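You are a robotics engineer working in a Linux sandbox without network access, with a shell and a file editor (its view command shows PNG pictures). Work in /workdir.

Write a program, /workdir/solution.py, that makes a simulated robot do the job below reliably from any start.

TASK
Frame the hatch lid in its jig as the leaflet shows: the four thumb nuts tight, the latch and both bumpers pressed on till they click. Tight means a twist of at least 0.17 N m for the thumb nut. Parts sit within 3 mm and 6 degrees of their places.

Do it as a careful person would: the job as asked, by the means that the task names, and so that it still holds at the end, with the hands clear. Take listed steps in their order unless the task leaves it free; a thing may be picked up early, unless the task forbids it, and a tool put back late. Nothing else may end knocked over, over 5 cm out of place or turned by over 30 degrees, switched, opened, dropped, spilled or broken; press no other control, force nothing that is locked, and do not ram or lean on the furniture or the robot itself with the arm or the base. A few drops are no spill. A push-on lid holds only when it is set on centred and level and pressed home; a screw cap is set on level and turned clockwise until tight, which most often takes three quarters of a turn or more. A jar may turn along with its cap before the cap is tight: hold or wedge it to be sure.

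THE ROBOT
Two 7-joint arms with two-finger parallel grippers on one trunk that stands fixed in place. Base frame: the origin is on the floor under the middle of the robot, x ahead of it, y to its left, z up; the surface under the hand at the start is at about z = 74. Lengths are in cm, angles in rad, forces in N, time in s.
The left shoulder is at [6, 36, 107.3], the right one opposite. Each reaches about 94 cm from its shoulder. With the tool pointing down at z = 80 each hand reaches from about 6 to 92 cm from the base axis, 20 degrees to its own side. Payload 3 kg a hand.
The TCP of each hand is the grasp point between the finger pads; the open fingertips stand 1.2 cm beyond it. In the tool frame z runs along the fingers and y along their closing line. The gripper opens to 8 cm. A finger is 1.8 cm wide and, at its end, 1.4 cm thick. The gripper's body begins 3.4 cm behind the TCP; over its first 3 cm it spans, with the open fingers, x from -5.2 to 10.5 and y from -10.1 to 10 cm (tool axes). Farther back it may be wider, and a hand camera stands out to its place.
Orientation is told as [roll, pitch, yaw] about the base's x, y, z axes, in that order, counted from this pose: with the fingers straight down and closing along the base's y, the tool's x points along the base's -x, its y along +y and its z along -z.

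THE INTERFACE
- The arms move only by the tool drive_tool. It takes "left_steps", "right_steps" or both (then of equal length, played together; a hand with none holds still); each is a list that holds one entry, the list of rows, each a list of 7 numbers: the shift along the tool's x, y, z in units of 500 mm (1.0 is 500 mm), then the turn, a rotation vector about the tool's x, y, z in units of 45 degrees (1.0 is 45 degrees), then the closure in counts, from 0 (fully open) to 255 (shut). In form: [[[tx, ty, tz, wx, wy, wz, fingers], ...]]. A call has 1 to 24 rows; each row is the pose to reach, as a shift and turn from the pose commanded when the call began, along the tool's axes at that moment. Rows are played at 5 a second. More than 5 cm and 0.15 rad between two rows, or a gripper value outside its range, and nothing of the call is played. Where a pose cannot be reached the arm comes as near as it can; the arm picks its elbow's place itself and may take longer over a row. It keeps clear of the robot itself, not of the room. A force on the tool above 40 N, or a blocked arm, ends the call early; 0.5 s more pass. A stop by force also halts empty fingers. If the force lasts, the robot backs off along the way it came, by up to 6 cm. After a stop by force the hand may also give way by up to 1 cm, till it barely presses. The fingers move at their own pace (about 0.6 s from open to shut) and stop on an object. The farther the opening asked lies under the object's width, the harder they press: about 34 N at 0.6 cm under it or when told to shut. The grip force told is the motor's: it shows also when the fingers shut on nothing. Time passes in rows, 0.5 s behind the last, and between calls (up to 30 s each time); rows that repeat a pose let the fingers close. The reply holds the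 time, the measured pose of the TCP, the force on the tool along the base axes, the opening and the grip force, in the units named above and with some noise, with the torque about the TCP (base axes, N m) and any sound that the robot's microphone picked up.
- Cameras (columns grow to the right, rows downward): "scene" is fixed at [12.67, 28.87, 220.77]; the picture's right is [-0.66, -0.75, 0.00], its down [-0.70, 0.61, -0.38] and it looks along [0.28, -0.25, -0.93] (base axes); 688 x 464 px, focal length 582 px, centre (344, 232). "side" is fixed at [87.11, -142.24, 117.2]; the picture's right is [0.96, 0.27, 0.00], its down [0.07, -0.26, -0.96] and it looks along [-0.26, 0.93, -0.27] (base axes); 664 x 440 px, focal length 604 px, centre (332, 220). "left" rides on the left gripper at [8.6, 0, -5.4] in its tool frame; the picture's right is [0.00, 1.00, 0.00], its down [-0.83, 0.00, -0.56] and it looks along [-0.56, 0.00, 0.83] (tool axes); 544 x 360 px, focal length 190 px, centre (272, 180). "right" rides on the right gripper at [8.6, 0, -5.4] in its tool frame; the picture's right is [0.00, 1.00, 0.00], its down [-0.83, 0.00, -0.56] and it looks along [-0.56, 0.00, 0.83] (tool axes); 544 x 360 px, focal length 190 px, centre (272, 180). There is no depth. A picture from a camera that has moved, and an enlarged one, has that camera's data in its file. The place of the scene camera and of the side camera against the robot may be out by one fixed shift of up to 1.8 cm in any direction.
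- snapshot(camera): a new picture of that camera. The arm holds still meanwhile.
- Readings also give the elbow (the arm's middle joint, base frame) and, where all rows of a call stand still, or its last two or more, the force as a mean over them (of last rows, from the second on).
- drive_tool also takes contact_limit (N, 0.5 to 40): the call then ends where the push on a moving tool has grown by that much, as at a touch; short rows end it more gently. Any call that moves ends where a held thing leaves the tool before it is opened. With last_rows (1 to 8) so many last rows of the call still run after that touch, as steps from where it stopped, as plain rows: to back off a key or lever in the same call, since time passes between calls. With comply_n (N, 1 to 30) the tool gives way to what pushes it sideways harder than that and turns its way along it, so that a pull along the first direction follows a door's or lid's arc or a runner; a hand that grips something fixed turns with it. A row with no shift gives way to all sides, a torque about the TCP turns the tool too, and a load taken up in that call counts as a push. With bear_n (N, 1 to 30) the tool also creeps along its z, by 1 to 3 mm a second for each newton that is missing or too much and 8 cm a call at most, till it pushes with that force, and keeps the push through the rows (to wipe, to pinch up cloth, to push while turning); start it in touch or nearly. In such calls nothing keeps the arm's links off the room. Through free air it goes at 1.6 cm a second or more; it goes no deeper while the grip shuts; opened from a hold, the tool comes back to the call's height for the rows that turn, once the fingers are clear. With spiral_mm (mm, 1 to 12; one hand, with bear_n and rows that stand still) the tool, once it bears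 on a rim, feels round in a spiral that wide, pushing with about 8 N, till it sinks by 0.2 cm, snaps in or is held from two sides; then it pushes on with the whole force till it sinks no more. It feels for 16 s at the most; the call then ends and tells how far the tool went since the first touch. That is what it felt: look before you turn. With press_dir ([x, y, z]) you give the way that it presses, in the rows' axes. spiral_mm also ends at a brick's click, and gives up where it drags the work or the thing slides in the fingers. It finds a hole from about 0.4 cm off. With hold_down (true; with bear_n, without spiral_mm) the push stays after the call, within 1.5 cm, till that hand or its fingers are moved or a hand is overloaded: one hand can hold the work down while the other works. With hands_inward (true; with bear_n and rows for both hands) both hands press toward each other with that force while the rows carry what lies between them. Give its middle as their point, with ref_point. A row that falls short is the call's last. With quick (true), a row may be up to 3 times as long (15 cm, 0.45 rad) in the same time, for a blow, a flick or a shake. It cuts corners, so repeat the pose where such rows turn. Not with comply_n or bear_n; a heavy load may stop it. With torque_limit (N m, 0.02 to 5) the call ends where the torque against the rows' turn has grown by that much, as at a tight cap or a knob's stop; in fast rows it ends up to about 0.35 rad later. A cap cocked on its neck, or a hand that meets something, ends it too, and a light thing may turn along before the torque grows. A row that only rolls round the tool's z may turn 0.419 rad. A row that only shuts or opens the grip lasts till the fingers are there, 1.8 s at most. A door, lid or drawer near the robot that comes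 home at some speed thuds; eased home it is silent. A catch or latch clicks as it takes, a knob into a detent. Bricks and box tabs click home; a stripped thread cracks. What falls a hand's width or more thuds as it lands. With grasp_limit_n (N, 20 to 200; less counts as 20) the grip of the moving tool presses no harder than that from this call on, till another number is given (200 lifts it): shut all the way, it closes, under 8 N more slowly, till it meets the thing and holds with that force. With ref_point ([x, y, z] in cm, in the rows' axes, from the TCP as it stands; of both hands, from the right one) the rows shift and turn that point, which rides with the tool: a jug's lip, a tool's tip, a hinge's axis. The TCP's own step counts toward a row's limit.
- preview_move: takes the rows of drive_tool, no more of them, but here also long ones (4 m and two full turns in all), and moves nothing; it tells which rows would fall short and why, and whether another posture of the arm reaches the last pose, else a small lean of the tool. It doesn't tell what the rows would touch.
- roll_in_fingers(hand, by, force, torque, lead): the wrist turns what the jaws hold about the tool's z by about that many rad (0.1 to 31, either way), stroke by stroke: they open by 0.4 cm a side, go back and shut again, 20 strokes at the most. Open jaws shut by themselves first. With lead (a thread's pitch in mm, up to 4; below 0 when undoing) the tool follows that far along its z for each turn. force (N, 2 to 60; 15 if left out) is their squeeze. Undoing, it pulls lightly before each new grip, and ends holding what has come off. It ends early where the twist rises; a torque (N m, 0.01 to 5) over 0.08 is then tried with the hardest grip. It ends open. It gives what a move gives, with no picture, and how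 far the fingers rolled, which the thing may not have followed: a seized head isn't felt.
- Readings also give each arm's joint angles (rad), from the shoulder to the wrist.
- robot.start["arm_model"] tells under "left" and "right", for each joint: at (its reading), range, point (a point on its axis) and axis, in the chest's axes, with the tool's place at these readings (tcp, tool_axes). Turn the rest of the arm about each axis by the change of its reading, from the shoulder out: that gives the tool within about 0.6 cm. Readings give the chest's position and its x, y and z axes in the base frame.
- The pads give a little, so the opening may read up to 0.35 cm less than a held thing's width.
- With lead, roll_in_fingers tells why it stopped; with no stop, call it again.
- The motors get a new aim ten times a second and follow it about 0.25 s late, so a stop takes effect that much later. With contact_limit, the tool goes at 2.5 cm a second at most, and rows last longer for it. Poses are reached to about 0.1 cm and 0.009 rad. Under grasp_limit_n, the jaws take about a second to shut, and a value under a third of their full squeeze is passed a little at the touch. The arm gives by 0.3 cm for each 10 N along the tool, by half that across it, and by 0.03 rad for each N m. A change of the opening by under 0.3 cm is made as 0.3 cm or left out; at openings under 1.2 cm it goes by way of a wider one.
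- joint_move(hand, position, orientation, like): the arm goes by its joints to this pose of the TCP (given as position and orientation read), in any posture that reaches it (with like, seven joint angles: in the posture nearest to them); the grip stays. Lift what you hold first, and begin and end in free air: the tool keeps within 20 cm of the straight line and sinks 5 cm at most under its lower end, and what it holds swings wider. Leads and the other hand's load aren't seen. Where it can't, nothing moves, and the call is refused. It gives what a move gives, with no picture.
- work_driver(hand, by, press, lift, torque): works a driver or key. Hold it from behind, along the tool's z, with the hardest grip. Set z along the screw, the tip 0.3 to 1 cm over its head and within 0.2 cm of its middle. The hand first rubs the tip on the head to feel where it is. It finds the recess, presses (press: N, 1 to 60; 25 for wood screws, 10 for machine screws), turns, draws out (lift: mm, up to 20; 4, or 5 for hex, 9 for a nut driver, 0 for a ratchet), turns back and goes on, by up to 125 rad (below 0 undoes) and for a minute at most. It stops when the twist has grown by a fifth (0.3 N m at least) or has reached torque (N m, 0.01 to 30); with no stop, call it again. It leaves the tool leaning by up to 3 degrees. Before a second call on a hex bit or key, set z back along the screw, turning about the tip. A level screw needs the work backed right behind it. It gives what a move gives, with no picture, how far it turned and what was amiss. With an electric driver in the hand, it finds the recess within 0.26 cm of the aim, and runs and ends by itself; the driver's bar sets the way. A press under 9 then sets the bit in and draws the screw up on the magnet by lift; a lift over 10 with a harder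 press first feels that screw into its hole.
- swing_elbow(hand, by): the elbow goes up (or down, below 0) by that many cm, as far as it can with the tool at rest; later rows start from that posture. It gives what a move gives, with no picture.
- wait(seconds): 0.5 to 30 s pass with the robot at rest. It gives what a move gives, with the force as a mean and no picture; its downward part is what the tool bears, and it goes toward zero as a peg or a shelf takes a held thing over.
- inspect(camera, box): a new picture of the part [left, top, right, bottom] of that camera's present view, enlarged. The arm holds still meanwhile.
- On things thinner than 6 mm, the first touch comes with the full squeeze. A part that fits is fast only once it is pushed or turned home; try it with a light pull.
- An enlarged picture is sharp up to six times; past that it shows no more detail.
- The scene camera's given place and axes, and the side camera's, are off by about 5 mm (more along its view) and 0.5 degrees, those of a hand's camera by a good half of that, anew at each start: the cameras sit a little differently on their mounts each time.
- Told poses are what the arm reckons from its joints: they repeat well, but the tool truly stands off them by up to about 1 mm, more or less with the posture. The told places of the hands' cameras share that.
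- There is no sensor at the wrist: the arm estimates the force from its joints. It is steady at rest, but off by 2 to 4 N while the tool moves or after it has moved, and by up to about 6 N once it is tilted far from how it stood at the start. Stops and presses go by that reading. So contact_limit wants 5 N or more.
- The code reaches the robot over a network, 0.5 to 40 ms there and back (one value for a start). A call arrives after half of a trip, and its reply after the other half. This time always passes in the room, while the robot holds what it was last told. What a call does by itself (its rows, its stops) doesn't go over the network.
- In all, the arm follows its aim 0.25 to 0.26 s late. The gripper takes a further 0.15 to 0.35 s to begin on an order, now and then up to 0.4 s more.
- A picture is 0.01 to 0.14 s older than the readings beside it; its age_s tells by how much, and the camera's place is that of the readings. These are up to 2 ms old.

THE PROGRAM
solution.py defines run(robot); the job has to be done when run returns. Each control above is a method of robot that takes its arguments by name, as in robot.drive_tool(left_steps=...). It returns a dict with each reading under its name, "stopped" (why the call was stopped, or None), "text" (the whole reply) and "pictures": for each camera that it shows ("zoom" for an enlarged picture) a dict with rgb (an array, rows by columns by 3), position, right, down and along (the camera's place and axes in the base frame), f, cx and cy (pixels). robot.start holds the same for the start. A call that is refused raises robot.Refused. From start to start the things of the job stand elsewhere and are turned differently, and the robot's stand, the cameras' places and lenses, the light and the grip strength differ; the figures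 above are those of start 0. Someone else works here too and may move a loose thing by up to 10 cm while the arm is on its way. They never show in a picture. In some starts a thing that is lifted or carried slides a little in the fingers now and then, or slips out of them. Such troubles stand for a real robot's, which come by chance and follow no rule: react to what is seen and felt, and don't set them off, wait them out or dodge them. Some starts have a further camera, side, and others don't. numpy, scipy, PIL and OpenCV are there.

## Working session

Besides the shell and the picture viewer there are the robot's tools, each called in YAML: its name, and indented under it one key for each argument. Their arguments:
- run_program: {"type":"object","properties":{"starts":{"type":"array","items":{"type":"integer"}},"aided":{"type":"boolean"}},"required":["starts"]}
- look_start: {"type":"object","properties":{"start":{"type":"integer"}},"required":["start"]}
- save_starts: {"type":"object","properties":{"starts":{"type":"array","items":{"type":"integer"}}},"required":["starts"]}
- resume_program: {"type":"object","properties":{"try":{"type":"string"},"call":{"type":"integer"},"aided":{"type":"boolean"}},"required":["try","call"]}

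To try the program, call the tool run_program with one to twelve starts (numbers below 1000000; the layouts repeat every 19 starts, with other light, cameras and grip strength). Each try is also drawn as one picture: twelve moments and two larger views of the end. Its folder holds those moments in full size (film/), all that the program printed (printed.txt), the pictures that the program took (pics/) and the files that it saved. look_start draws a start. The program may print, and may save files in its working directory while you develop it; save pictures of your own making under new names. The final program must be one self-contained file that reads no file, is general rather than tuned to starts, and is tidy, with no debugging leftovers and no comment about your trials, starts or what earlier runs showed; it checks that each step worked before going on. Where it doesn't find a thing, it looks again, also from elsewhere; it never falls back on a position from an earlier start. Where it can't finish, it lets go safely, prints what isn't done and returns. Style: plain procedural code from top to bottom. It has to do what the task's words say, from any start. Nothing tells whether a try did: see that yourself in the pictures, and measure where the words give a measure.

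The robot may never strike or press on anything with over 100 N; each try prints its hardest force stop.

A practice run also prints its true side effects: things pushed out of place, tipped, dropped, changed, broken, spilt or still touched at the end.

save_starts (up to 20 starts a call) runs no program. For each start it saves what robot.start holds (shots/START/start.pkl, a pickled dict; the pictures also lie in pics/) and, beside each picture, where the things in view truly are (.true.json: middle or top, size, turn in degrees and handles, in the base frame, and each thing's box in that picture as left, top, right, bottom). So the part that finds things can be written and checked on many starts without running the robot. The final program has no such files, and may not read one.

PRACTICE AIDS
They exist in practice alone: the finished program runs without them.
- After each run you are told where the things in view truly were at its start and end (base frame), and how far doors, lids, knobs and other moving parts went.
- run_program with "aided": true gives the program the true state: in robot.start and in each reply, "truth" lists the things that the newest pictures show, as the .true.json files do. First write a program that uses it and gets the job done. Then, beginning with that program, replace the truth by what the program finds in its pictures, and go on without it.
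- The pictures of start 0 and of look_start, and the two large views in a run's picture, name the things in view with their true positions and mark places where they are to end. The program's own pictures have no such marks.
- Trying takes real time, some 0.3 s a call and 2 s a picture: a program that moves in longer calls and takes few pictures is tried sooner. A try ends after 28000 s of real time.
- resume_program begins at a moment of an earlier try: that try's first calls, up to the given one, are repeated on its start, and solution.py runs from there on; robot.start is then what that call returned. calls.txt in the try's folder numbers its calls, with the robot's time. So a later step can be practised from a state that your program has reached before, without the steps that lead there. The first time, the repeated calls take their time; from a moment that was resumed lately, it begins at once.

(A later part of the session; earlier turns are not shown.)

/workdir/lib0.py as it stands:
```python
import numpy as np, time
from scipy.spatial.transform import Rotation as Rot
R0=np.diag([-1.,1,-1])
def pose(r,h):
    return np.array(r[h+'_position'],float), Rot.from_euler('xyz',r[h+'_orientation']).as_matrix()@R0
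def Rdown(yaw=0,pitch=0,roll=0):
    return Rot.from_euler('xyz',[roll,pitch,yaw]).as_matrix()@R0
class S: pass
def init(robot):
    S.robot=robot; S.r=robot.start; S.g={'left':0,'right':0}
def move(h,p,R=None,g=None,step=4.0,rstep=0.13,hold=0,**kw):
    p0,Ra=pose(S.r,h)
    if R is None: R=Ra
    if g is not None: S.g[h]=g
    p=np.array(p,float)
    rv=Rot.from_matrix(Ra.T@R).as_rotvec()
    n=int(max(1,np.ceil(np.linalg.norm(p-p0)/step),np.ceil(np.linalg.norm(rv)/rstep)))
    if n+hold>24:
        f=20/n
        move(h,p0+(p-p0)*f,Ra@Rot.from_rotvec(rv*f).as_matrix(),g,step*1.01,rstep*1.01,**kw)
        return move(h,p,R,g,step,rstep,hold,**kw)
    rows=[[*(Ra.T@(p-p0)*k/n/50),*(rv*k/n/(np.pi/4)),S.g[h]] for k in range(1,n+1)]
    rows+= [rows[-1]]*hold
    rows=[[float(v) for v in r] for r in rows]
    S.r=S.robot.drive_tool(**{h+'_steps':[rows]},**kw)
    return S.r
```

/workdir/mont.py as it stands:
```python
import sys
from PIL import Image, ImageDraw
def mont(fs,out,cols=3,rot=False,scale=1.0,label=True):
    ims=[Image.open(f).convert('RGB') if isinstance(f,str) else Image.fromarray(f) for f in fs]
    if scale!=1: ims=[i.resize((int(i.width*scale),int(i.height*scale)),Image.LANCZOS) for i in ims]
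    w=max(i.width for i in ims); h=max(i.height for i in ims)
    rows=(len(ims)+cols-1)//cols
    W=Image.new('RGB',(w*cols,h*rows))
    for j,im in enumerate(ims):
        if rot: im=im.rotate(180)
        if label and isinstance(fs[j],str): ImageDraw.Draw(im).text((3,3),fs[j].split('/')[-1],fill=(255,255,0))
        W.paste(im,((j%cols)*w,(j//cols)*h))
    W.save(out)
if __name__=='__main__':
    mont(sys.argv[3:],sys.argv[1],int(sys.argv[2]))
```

View /tmp/m6.png

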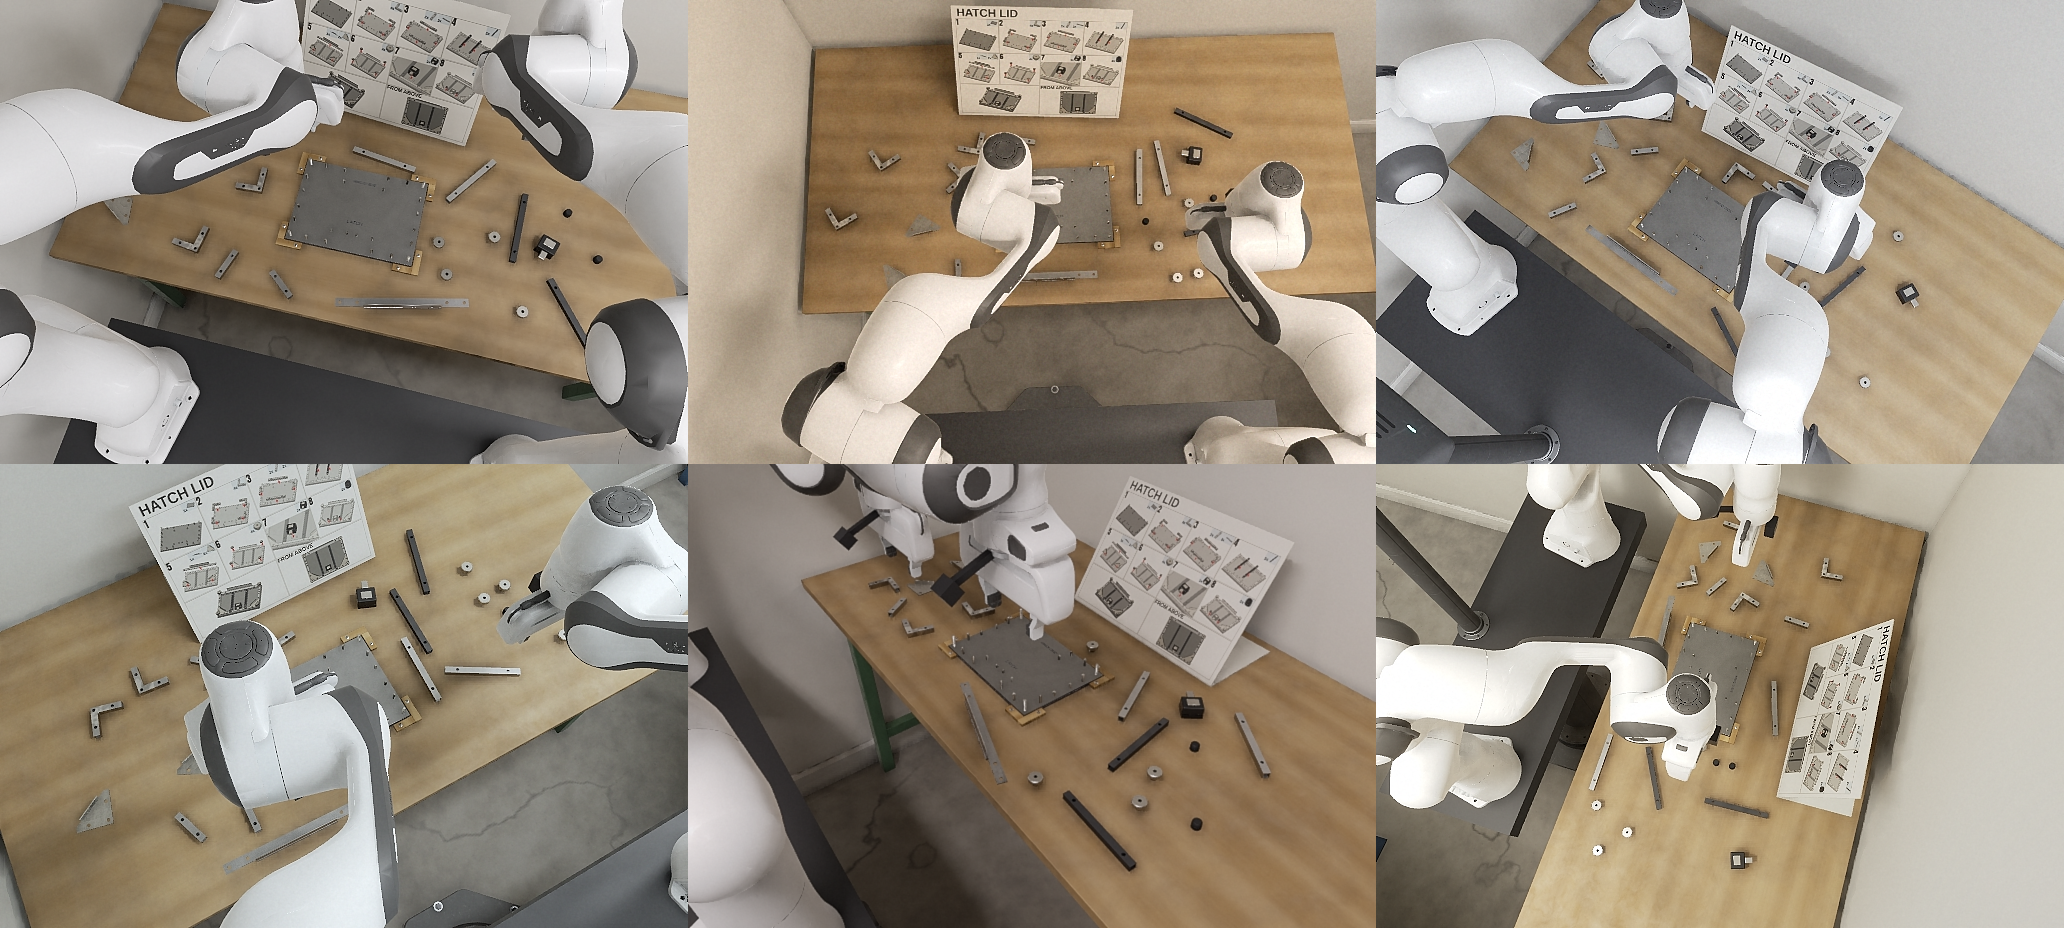

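View /tmp/m12.png

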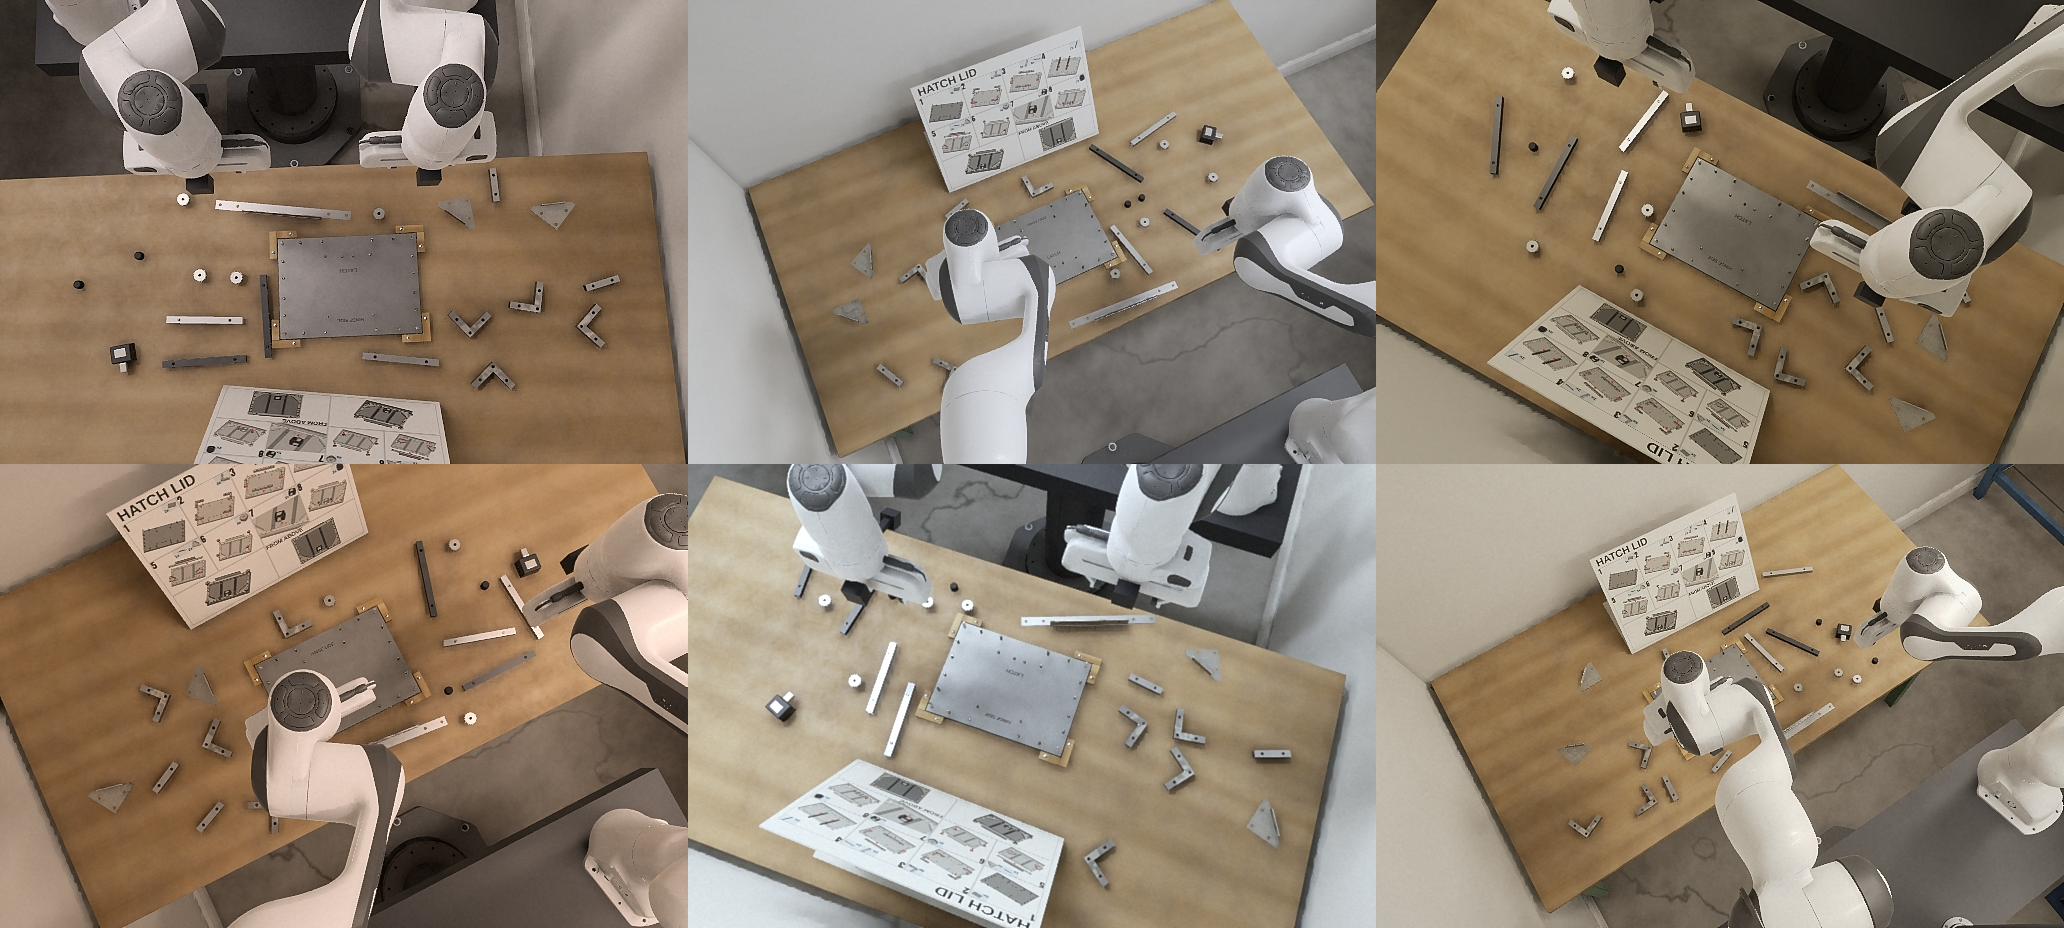

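```bash
cd /workdir; cat >> lib0.py <<'EOF'
CAMP=np.array([8.6,0,-5.4]); AL=np.array([-0.5626,0,0.8268]); DN=np.array([-0.8268,0,-0.5626])
def pix(h,P):
    p,R=pose(S.r,h)
    d=(np.atleast_2d(P)-p)@R-CAMP
    z=d@AL
    return np.c_[272+189.6*d[:,1]/z,180+189.6*(d@DN)/z],z
def zoom(h,P,half):
    uv,z=pix(h,P); u,v=uv[0]
    w=max(half*189.6/z[0],45.3); hh=w*360/544
    u=np.clip(u,w,544-w); v=np.clip(v,hh,360-hh)
    return S.robot.inspect(camera=h,box=[float(b) for b in [u-w,v-hh,u+w,v+hh]])['pictures']['zoom']
def aim(h,P,dist,yaw,pitch,roll=0):
    R=Rdown(yaw,pitch,roll)
    p=np.array(P)-R@AL*dist-R@CAMP
    move(h,p,R,hold=2)
    e=np.linalg.norm(pose(S.r,h)[0]-p)
    if e>0.5 or S.r['stopped']: print('aim off',h,p,e,S.r['stopped'])
EOF
cat lib0.py > solution.py; cat >> solution.py <<'EOF'
import pickle
def run(robot):
    init(robot)
    out=[]
    def rec(h,tag,P,half):
        z=zoom(h,P,half); out.append(dict(z,hand=h,tag=tag,pose=pose(S.r,h),P=P,q=S.r[h+'_joint angles']))
    L=np.array([60.5,-4.5,74.7])
    move('right',[40,-45,100],Rdown())
    for h,sg in (('left',-1),('right',1)):
        for yaw,pitch,dist in ((0,0.45,26),(0,0,24),(sg*1.57,0,24),(sg*2.6,0,24),(sg*1.0,-0.3,26),(-sg*0.6,0,22)):
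            aim(h,L,dist,yaw,pitch)
            rec(h,'lid',L,20)
            for dx in (-6,6):
                for dy in (-10,0,10):
                    rec(h,'lid',L+[dx,dy,0],8)
        move(h,[50,-sg*10,95],Rdown(sg*1.0))
        move(h,[42,-sg*45,98],Rdown())
    for h,sg,items in (('left',-1,[('bracket',[56,24.6,75.3],6),('gusset',[46.2,41.8,74.3],6.5),('short',[72.7,43.8,75.3],6)]),
                       ('right',1,[('nut',[50.9,-26.9,75.3],3),('bumper',[46.5,-31.3,75],4),('latch',[70.1,-42.9,75.8],5),('rib',[62.9,-35,75.3],11),('long',[64.4,-60.5,75.3],10)])):
        for tag,P,half in items:
            for yaw,pitch,dist in ((0,0.45,20),(0,-0.3,20),(sg*1.4,0,18),(sg*2.8,0,18),(sg*0.7,-0.45,22)):
                aim(h,P,dist,yaw,pitch); rec(h,tag,np.array(P),half)
        move(h,[42,-sg*45,98],Rdown())
    H=np.array([40.5,-4,74.5])
    for yaw,pitch,dist in ((0,0.45,22),(0,-0.3,22),(1.4,0,22),(2.8,0,22)):
        aim('right',H,dist,yaw,pitch)
        for dy in (-10,0,10): rec('right','hinge',H+[0,dy,0],7)
    pickle.dump(out,open('geo.pkl','wb'))
EOF
```

```text
(no output)
```

run_program:
  starts: [0]

```text
start 0: the program ran to its end; ended at 199 s after 199 calls; force stops 0; side effects: none; picture: runs/005_start0/film.png
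truly, at the start (base frame, cm): drilled corner bracket middle [42.8, 17.5, 74.6], turned 45.0 degrees; drilled corner bracket middle [56.0, 24.6, 74.6], turned -70.0 degrees; drilled corner bracket middle [43.1, 28.6, 74.6], turned 169.0 degrees; drilled corner bracket middle [68.9, 18.1, 74.6], turned -94.0 degrees; long frame tube middle [73.5, -24.0, 74.6], turned 174.0 degrees; short frame tube middle [72.7, 43.8, 74.6], turned -173.0 degrees; cross rib middle [80.0, -39.0, 74.6], turned -106.0 degrees; corner gusset middle [46.2, 41.8, 74.6], turned -21.0 degrees; long frame tube middle [64.4, -60.5, 74.6], turned -41.0 degrees; short frame tube middle [78.9, 0.6, 74.6], turned 166.0 degrees; cross rib middle [62.9, -35.0, 74.6], turned -173.0 degrees; corner gusset middle [66.8, 32.2, 74.6], turned 59.0 degrees; lid hinge middle [40.5, -4.0, 75.3], turned -92.0 degrees; slam latch middle [70.1, -42.9, 75.4], turned -162.0 degrees; thumb nut middle [56.8, -27.6, 74.9], turned 58.0 degrees; thumb nut middle [50.9, -26.9, 74.9], turned 117.0 degrees
truly, at the end (base frame, cm): drilled corner bracket middle [42.8, 17.5, 74.6], turned 45.0 degrees; drilled corner bracket middle [56.0, 24.6, 74.6], turned -70.0 degrees; drilled corner bracket middle [43.1, 28.6, 74.6], turned 169.0 degrees; drilled corner bracket middle [68.9, 18.1, 74.6], turned -94.0 degrees; long frame tube middle [73.5, -24.0, 74.6], turned 174.0 degrees; short frame tube middle [72.7, 43.8, 74.6], turned -173.0 degrees; cross rib middle [80.0, -39.0, 74.6], turned -106.0 degrees; corner gusset middle [46.2, 41.8, 74.6], turned -21.0 degrees; long frame tube middle [64.4, -60.5, 74.6], turned -41.0 degrees; short frame tube middle [78.9, 0.6, 74.6], turned 166.0 degrees; cross rib middle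 [62.9, -35.0, 74.6], turned -173.0 degrees; corner gusset middle [66.8, 32.2, 74.6], turned 59.0 degrees; lid hinge middle [40.5, -4.0, 75.3], turned -92.0 degrees; slam latch middle [70.1, -42.9, 75.4], turned -162.0 degrees; thumb nut middle [56.8, -27.6, 74.9], turned 58.0 degrees; thumb nut middle [50.9, -26.9, 74.9], turned 117.0 degrees
aim off left [65.84379861 49.57489876 85.17340644] 1.4767225881760941 stopped in row 17 (left hand): the arm was blocked; the commanded pose is now the measured one
```

```bash
cd /workdir; cat > g0.py <<'EOF'
import pickle,numpy as np,cv2
from PIL import Image
from scipy.spatial.transform import Rotation as Rot
def axes(p): return np.array([p['right'],p['down'],p['along']])
def proj(p,X):
    d=(X-p['position'])@axes(p).T
    return np.stack([p['cx']+p['f']*d[...,0]/d[...,2],p['cy']+p['f']*d[...,1]/d[...,2]],-1)
def ortho(p,c,half,ppc,z,yaw=0):
    # image: up = +x, left = +y
    n=int(2*half[0]*ppc); m=int(2*half[1]*ppc)
    a,b=np.meshgrid(half[0]-(np.arange(n)+.5)/ppc,half[1]-(np.arange(m)+.5)/ppc,indexing='ij')
    X=np.stack([c[0]+a*np.cos(yaw)-b*np.sin(yaw),c[1]+a*np.sin(yaw)+b*np.cos(yaw),a*0+z],-1)
    uv=proj(p,X).astype(np.float32)-0.5
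    return cv2.remap(p['rgb'],uv[...,0],uv[...,1],cv2.INTER_LINEAR)
EOF
python3 - <<'EOF'
from g0 import *
D=pickle.load(open('runs/005_start0/geo.pkl','rb'))
for d in D[:42:7]+D[42:84:7]:
    p,R=d['pose']; print(d['hand'],np.round(R.T@(d['position']-p),3),np.round(axes(d)@R,4).ravel(),d['f'])
from mont import mont
L=[d for d in D if d['tag']=='lid']
mont([d['rgb'] for d in L[0:42:7]],'/tmp/a.png')
import pickle
for s in range(8):
    d=pickle.load(open(f'shots/{s}/start.pkl','rb'))
    for h in ('left','right'):
        p=np.array(d[h+'_position']); R=Rot.from_euler('xyz',d[h+'_orientation']).as_matrix()@np.diag([-1.,1,-1])
        c=d['pictures'][h]; print(s,h,np.round(R.T@(c['position']-p),2),np.round(axes(c)@R,4)[[0,2]].ravel(),c['f'])
EOF
grep -n "17" runs/005_start0/calls.txt | head -3
```

```text
left [ 8.513 -0.05  -5.446] [ 1.000e-03  1.000e+00  4.000e-04 -8.272e-01  1.000e-03 -5.618e-01
 -5.618e-01  2.000e-04  8.272e-01] 354.1
left [ 8.469 -0.071 -5.461] [ 1.000e-04  1.000e+00 -9.000e-04 -8.266e-01 -4.000e-04 -5.627e-01
 -5.627e-01  7.000e-04  8.266e-01] 327.1
left [ 8.519 -0.052 -5.437] [ 5.000e-04  1.000e+00  2.000e-04 -8.278e-01  5.000e-04 -5.609e-01
 -5.610e-01  1.000e-04  8.277e-01] 326.6
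left [ 8.501 -0.069 -5.467] [ 6.000e-04  1.000e+00  1.600e-03 -8.274e-01  1.400e-03 -5.617e-01
 -5.616e-01 -1.000e-03  8.274e-01] 325.5
left [ 8.52  -0.029 -5.43 ] [-1.400e-03  1.000e+00 -7.000e-04 -8.271e-01 -1.600e-03 -5.620e-01
 -5.620e-01 -2.000e-04  8.271e-01] 353.7
left [ 8.54  -0.02  -5.447] [ 1.000e-04  1.000e+00 -0.000e+00 -8.262e-01  1.000e-04 -5.634e-01
 -5.634e-01  0.000e+00  8.262e-01] 299.4
right [ 8.619  0.069 -5.494] [ 1.000e-04  1.000e+00 -2.000e-03 -8.266e-01 -1.000e-03 -5.630e-01
 -5.630e-01  1.800e-03  8.266e-01] 353.1
right [ 8.629  0.083 -5.494] [-2.000e-04  1.000e+00 -1.200e-03 -8.273e-01 -8.000e-04 -5.619e-01
 -5.619e-01  8.000e-04  8.273e-01] 327.3
right [ 8.6    0.081 -5.5  ] [-1.200e-03  1.000e+00  6.000e-04 -8.265e-01 -7.000e-04 -5.630e-01
 -5.630e-01 -1.100e-03  8.265e-01] 326.7
right [ 8.621  0.103 -5.5  ] [-9.000e-04  1.000e+00  9.000e-04 -8.270e-01 -3.000e-04 -5.621e-01
 -5.622e-01 -1.300e-03  8.270e-01] 325.8
right [ 8.6    0.095 -5.497] [-1.200e-03  1.000e+00  6.000e-04 -8.256e-01 -7.000e-04 -5.642e-01
 -5.642e-01 -1.100e-03  8.256e-01] 354.5
right [ 8.594  0.066 -5.5  ] [ 8.000e-04  9.999e-01 -1.500e-03 -8.271e-01 -2.000e-04 -5.621e-01
 -5.620e-01  1.700e-03  8.271e-01] 299.4
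0 left [ 8.52 -0.06 -5.45] [ 1.000e-04  1.000e+00 -1.000e-03 -5.626e-01  9.000e-04  8.268e-01] 189.6
0 right [ 8.64  0.11 -5.49] [-7.000e-04  1.000e+00 -1.700e-03 -5.632e-01  1.000e-03  8.264e-01] 189.6
1 left [ 8.52 -0.02 -5.43] [ 7.000e-04  1.000e+00 -2.000e-04 -5.620e-01  6.000e-04  8.272e-01] 189.6
1 right [ 8.61  0.09 -5.5 ] [ 2.000e-04  1.000e+00 -1.000e-03 -5.612e-01  9.000e-04  8.277e-01] 189.6
2 left [ 8.51 -0.05 -5.47] [-1.100e-03  1.000e+00  4.000e-04 -5.633e-01 -1.000e-03  8.262e-01] 189.6
2 right [ 8.61  0.06 -5.5 ] [-1.900e-03  1.000e+00 -3.000e-04 -5.631e-01 -8.000e-04  8.264e-01] 189.6
3 left [ 8.52 -0.03 -5.49] [-3.000e-04  1.000e+00  1.000e-04 -5.621e-01 -3.000e-04  8.270e-01] 189.6
3 right [ 8.61  0.07 -5.49] [-1.100e-03  1.000e+00 -3.000e-04 -5.631e-01 -3.000e-04  8.264e-01] 189.6
4 left [ 8.53 -0.08 -5.46] [ 0.      1.      0.0013 -0.5614 -0.001   0.8275] 189.6
4 right [ 8.63  0.08 -5.5 ] [-6.000e-04  1.000e+00  4.000e-04 -5.617e-01 -7.000e-04  8.274e-01] 189.6
5 left [ 8.54 -0.03 -5.44] [ 1.100e-03  1.000e+00  1.500e-03 -5.621e-01 -6.000e-04  8.271e-01] 189.6
5 right [ 8.61  0.08 -5.48] [ 9.000e-04  1.000e+00  8.000e-04 -5.619e-01 -2.000e-04  8.272e-01] 189.6
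6 left [ 8.52 -0.03 -5.46] [-1.900e-03  1.000e+00 -3.000e-04 -5.611e-01 -9.000e-04  8.278e-01] 189.6
6 right [ 8.62  0.07 -5.51] [-0.0012  1.      0.0012 -0.5607 -0.0016  0.8279] 189.6
7 left [ 8.51 -0.05 -5.49] [ 2.100e-03  1.000e+00  2.500e-03 -5.624e-01 -9.000e-04  8.268e-01] 189.6
7 right [ 8.65  0.11 -5.5 ] [ 1.300e-03  1.000e+00  1.800e-03 -5.632e-01 -8.000e-04  8.263e-01] 189.6
17:17 5.4 s inspect
117:117 77.3 s inspect
170:170 164.9 s inspect
```

View /tmp/a.png

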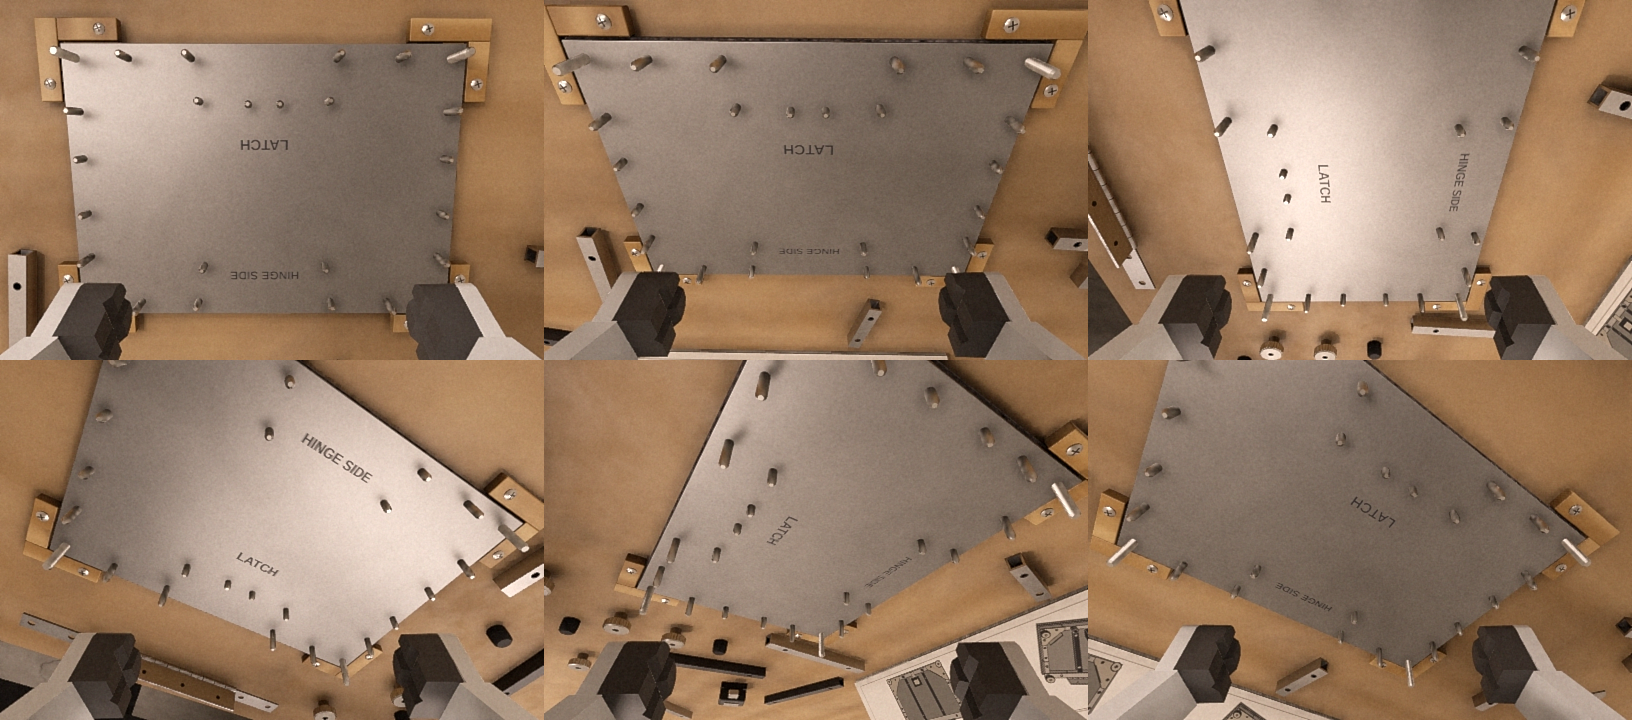

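```bash
cd /workdir; cat > g1.py <<'EOF'
from g0 import *
from scipy.optimize import least_squares
D=pickle.load(open('runs/005_start0/geo.pkl','rb'))
def corr(p,x):
    A=axes(p); A2=Rot.from_rotvec(x[3:]).as_matrix()@A
    q=dict(p); q['position']=p['position']+A.T@x[:3]; q['right'],q['down'],q['along']=A2
    return q
if __name__=='__main__':
  cal={}
  for h in ('left','right'):
    L=[d for d in D if d['tag']=='lid' and d['hand']==h]
    sift=cv2.SIFT_create(1500,contrastThreshold=0.01)
    F=[]
    for k,d in enumerate(L):
        if k%7==0: continue
        o=ortho(d,[60.5,-4.5],[14,18],30,74.7)
        g=cv2.cvtColor(o,cv2.COLOR_RGB2GRAY)
        kp,de=sift.detectAndCompute(g,cv2.erode((g>0).astype(np.uint8),np.ones((15,15))))
        if de is None: continue
        uv=np.array([q.pt for q in kp])+.5
        X=np.c_[60.5+14-uv[:,1]/30,-4.5+18-uv[:,0]/30,np.full(len(uv),74.7)]
        F.append((k,proj(d,X),X,de))
    M=[]
    for i,a in enumerate(F):
        for b in F[i+1:]:
            if a[0]//7==b[0]//7: continue
            for m,n in cv2.BFMatcher().knnMatch(a[3],b[3],k=2):
                if m.distance<0.7*n.distance and np.linalg.norm(a[2][m.queryIdx]-b[2][m.trainIdx])<1.2:
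                    M.append((a[0],b[0],*a[1][m.queryIdx],*b[1][m.trainIdx]))
    M=np.array(M); print(len(M))
    def rays(x,ks,uv):
        C=[corr(d,x) for d in L]
        o=np.array([c['position'] for c in C])[ks]; A=np.array([axes(c) for c in C])[ks]
        K=np.array([[c['f'],c['cx'],c['cy']] for c in C])[ks]
        v=np.c_[(uv-K[:,1:])/K[:,:1],np.ones(len(uv))]
        return o,np.einsum('ni,nij->nj',v,A)
    def res(x):
        out=[]
        for c,s in ((0,slice(2,4)),(1,slice(4,6))):
            o,v=rays(x[:6],M[:,c].astype(int),M[:,s]); out.append(o+v*((x[6]-o[:,2])/v[:,2])[:,None])
        return (out[0]-out[1])[:,:2].ravel()
    r=least_squares(res,np.r_[np.zeros(6),74.7],loss='cauchy',f_scale=0.1)
    r=least_squares(res,r.x,loss='cauchy',f_scale=0.03)
    print(h,r.x.round(4),np.median(abs(r.fun)),np.median(abs(res(np.r_[np.zeros(6),74.7]))))
    cal[h]=r.x[:6]
  pickle.dump(cal,open('cal0.pkl','wb'))
EOF
python3 g1.py; python3 - <<'EOF'
from g1 import *
cal=pickle.load(open('cal0.pkl','rb'))
L=[corr(d,cal['left']) for d in D if d['tag']=='lid' and d['hand']=='left']
acc=0;w=0
for k,d in enumerate(L):
    if k%7==0: continue
    o=ortho(d,[60.5,-4.5],[14,18],40,74.7).astype(float); m=cv2.erode((o.sum(2)>0).astype(np.uint8),np.ones((5,5)))[...,None]
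    acc=acc+o*m; w=w+m
Image.fromarray((acc/np.maximum(w,1)).astype(np.uint8)).save('/tmp/a.png')
EOF
```

```text
2717
left [ 1.4030e-01 -2.8900e-02  5.3970e-01  1.5000e-03 -2.3000e-03  5.2000e-03
  7.4849e+01] 0.0200590215429286 0.1566710090600787
2707
right [ 7.73000e-02  1.92900e-01 -2.17700e-01 -0.00000e+00  3.40000e-03
 -2.40000e-03  7.49716e+01] 0.01739423247844174 0.05871927449478065
```

View /tmp/a.png

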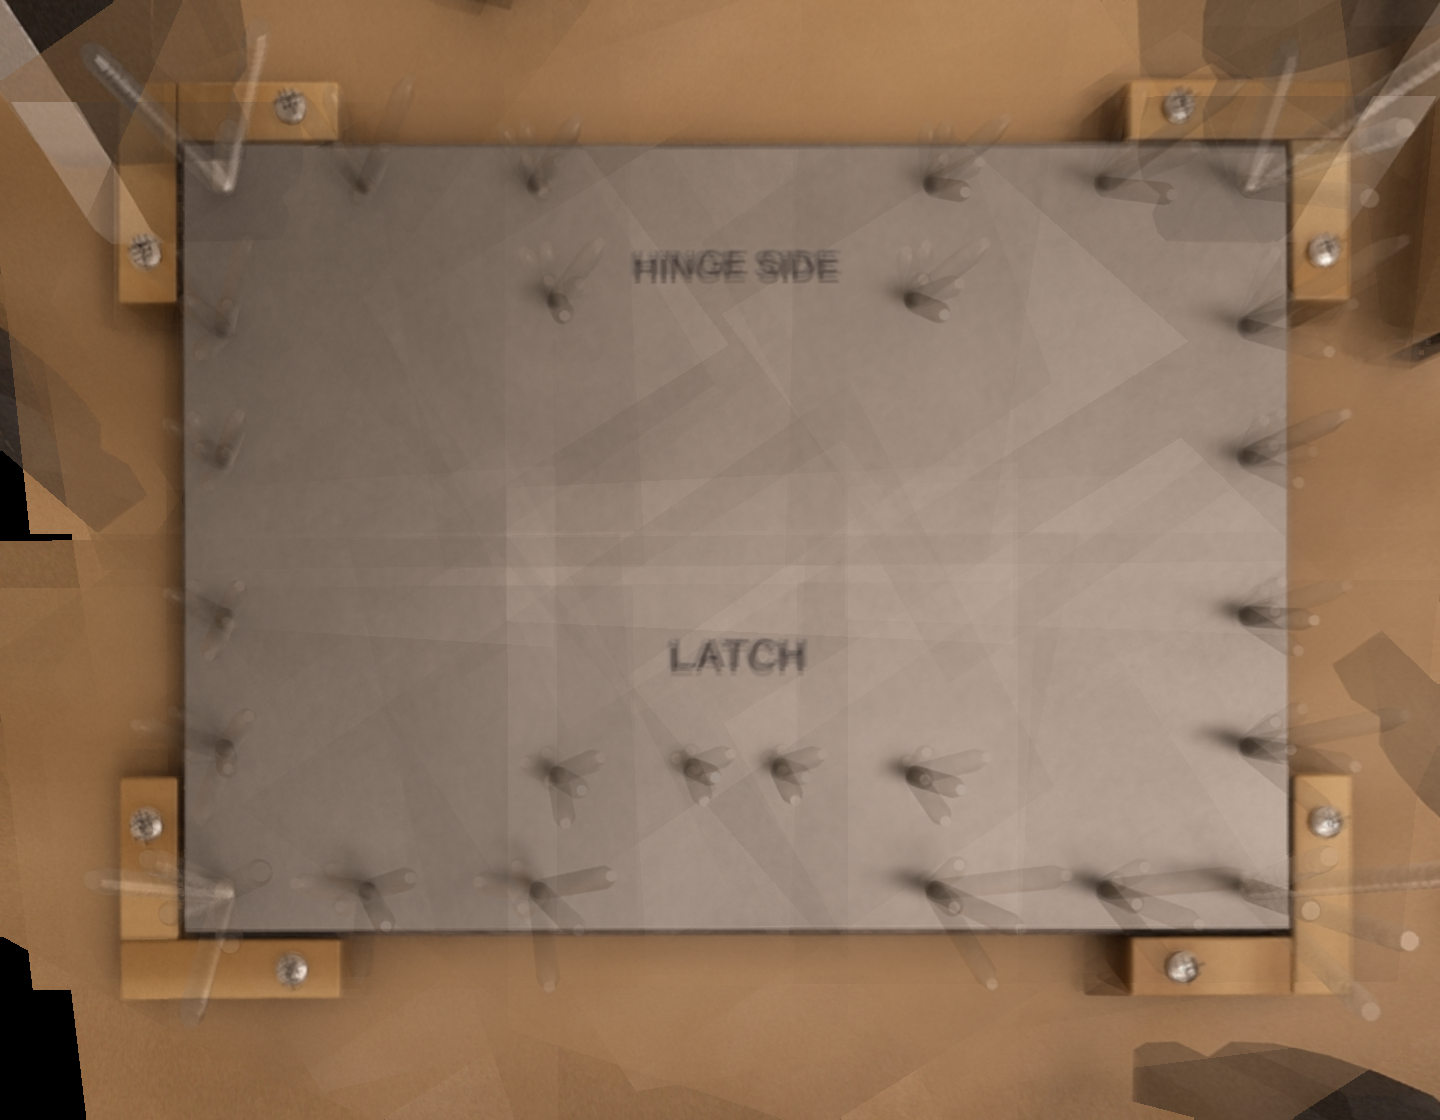

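```bash
cd /workdir; python3 - <<'EOF'
from g1 import *
from mont import mont
cal=pickle.load(open('cal0.pkl','rb'))
def grid(o,ppc):
    o=o.copy(); n,m=o.shape[:2]
    for k in range(-20,21):
        c=(255,255,0) if k==0 else (0,255,255)
        y=int(n/2+k*ppc); x=int(m/2+k*ppc)
        if 0<=y<n: o[y,::6]=c
        if 0<=x<m: o[::6,x]=c
    return o
ims=[]
for tag,c,yaw,z,idx in (('bracket',[56,24.6],-70,75.27,[0]),('gusset',[46.2,41.8],-21,74.2,[0,2]),('short',[72.7,43.8],-173,75.27,[0]),('latch',[70.1,-42.9],-162,76.8,[0]),('nut',[50.9,-26.9],0,75.9,[0])):
    L=[corr(d,cal[d['hand']]) for d in D if d['tag']==tag]
    for i in idx: ims.append(grid(ortho(L[i],c,[4.5,4.5],50,z,np.radians(yaw)),50))
mont(ims,'/tmp/a.png')
ims=[]
for tag in ('nut','bumper','latch','gusset'):
    L=[d for d in D if d['tag']==tag]
    ims+=[L[1]['rgb'],L[4]['rgb']]
L=[d for d in D if d['tag']=='hinge']
ims+=[L[7]['rgb']]
mont(ims,'/tmp/b.png',rot=True,scale=0.9)
EOF
```

```text
(no output)
```

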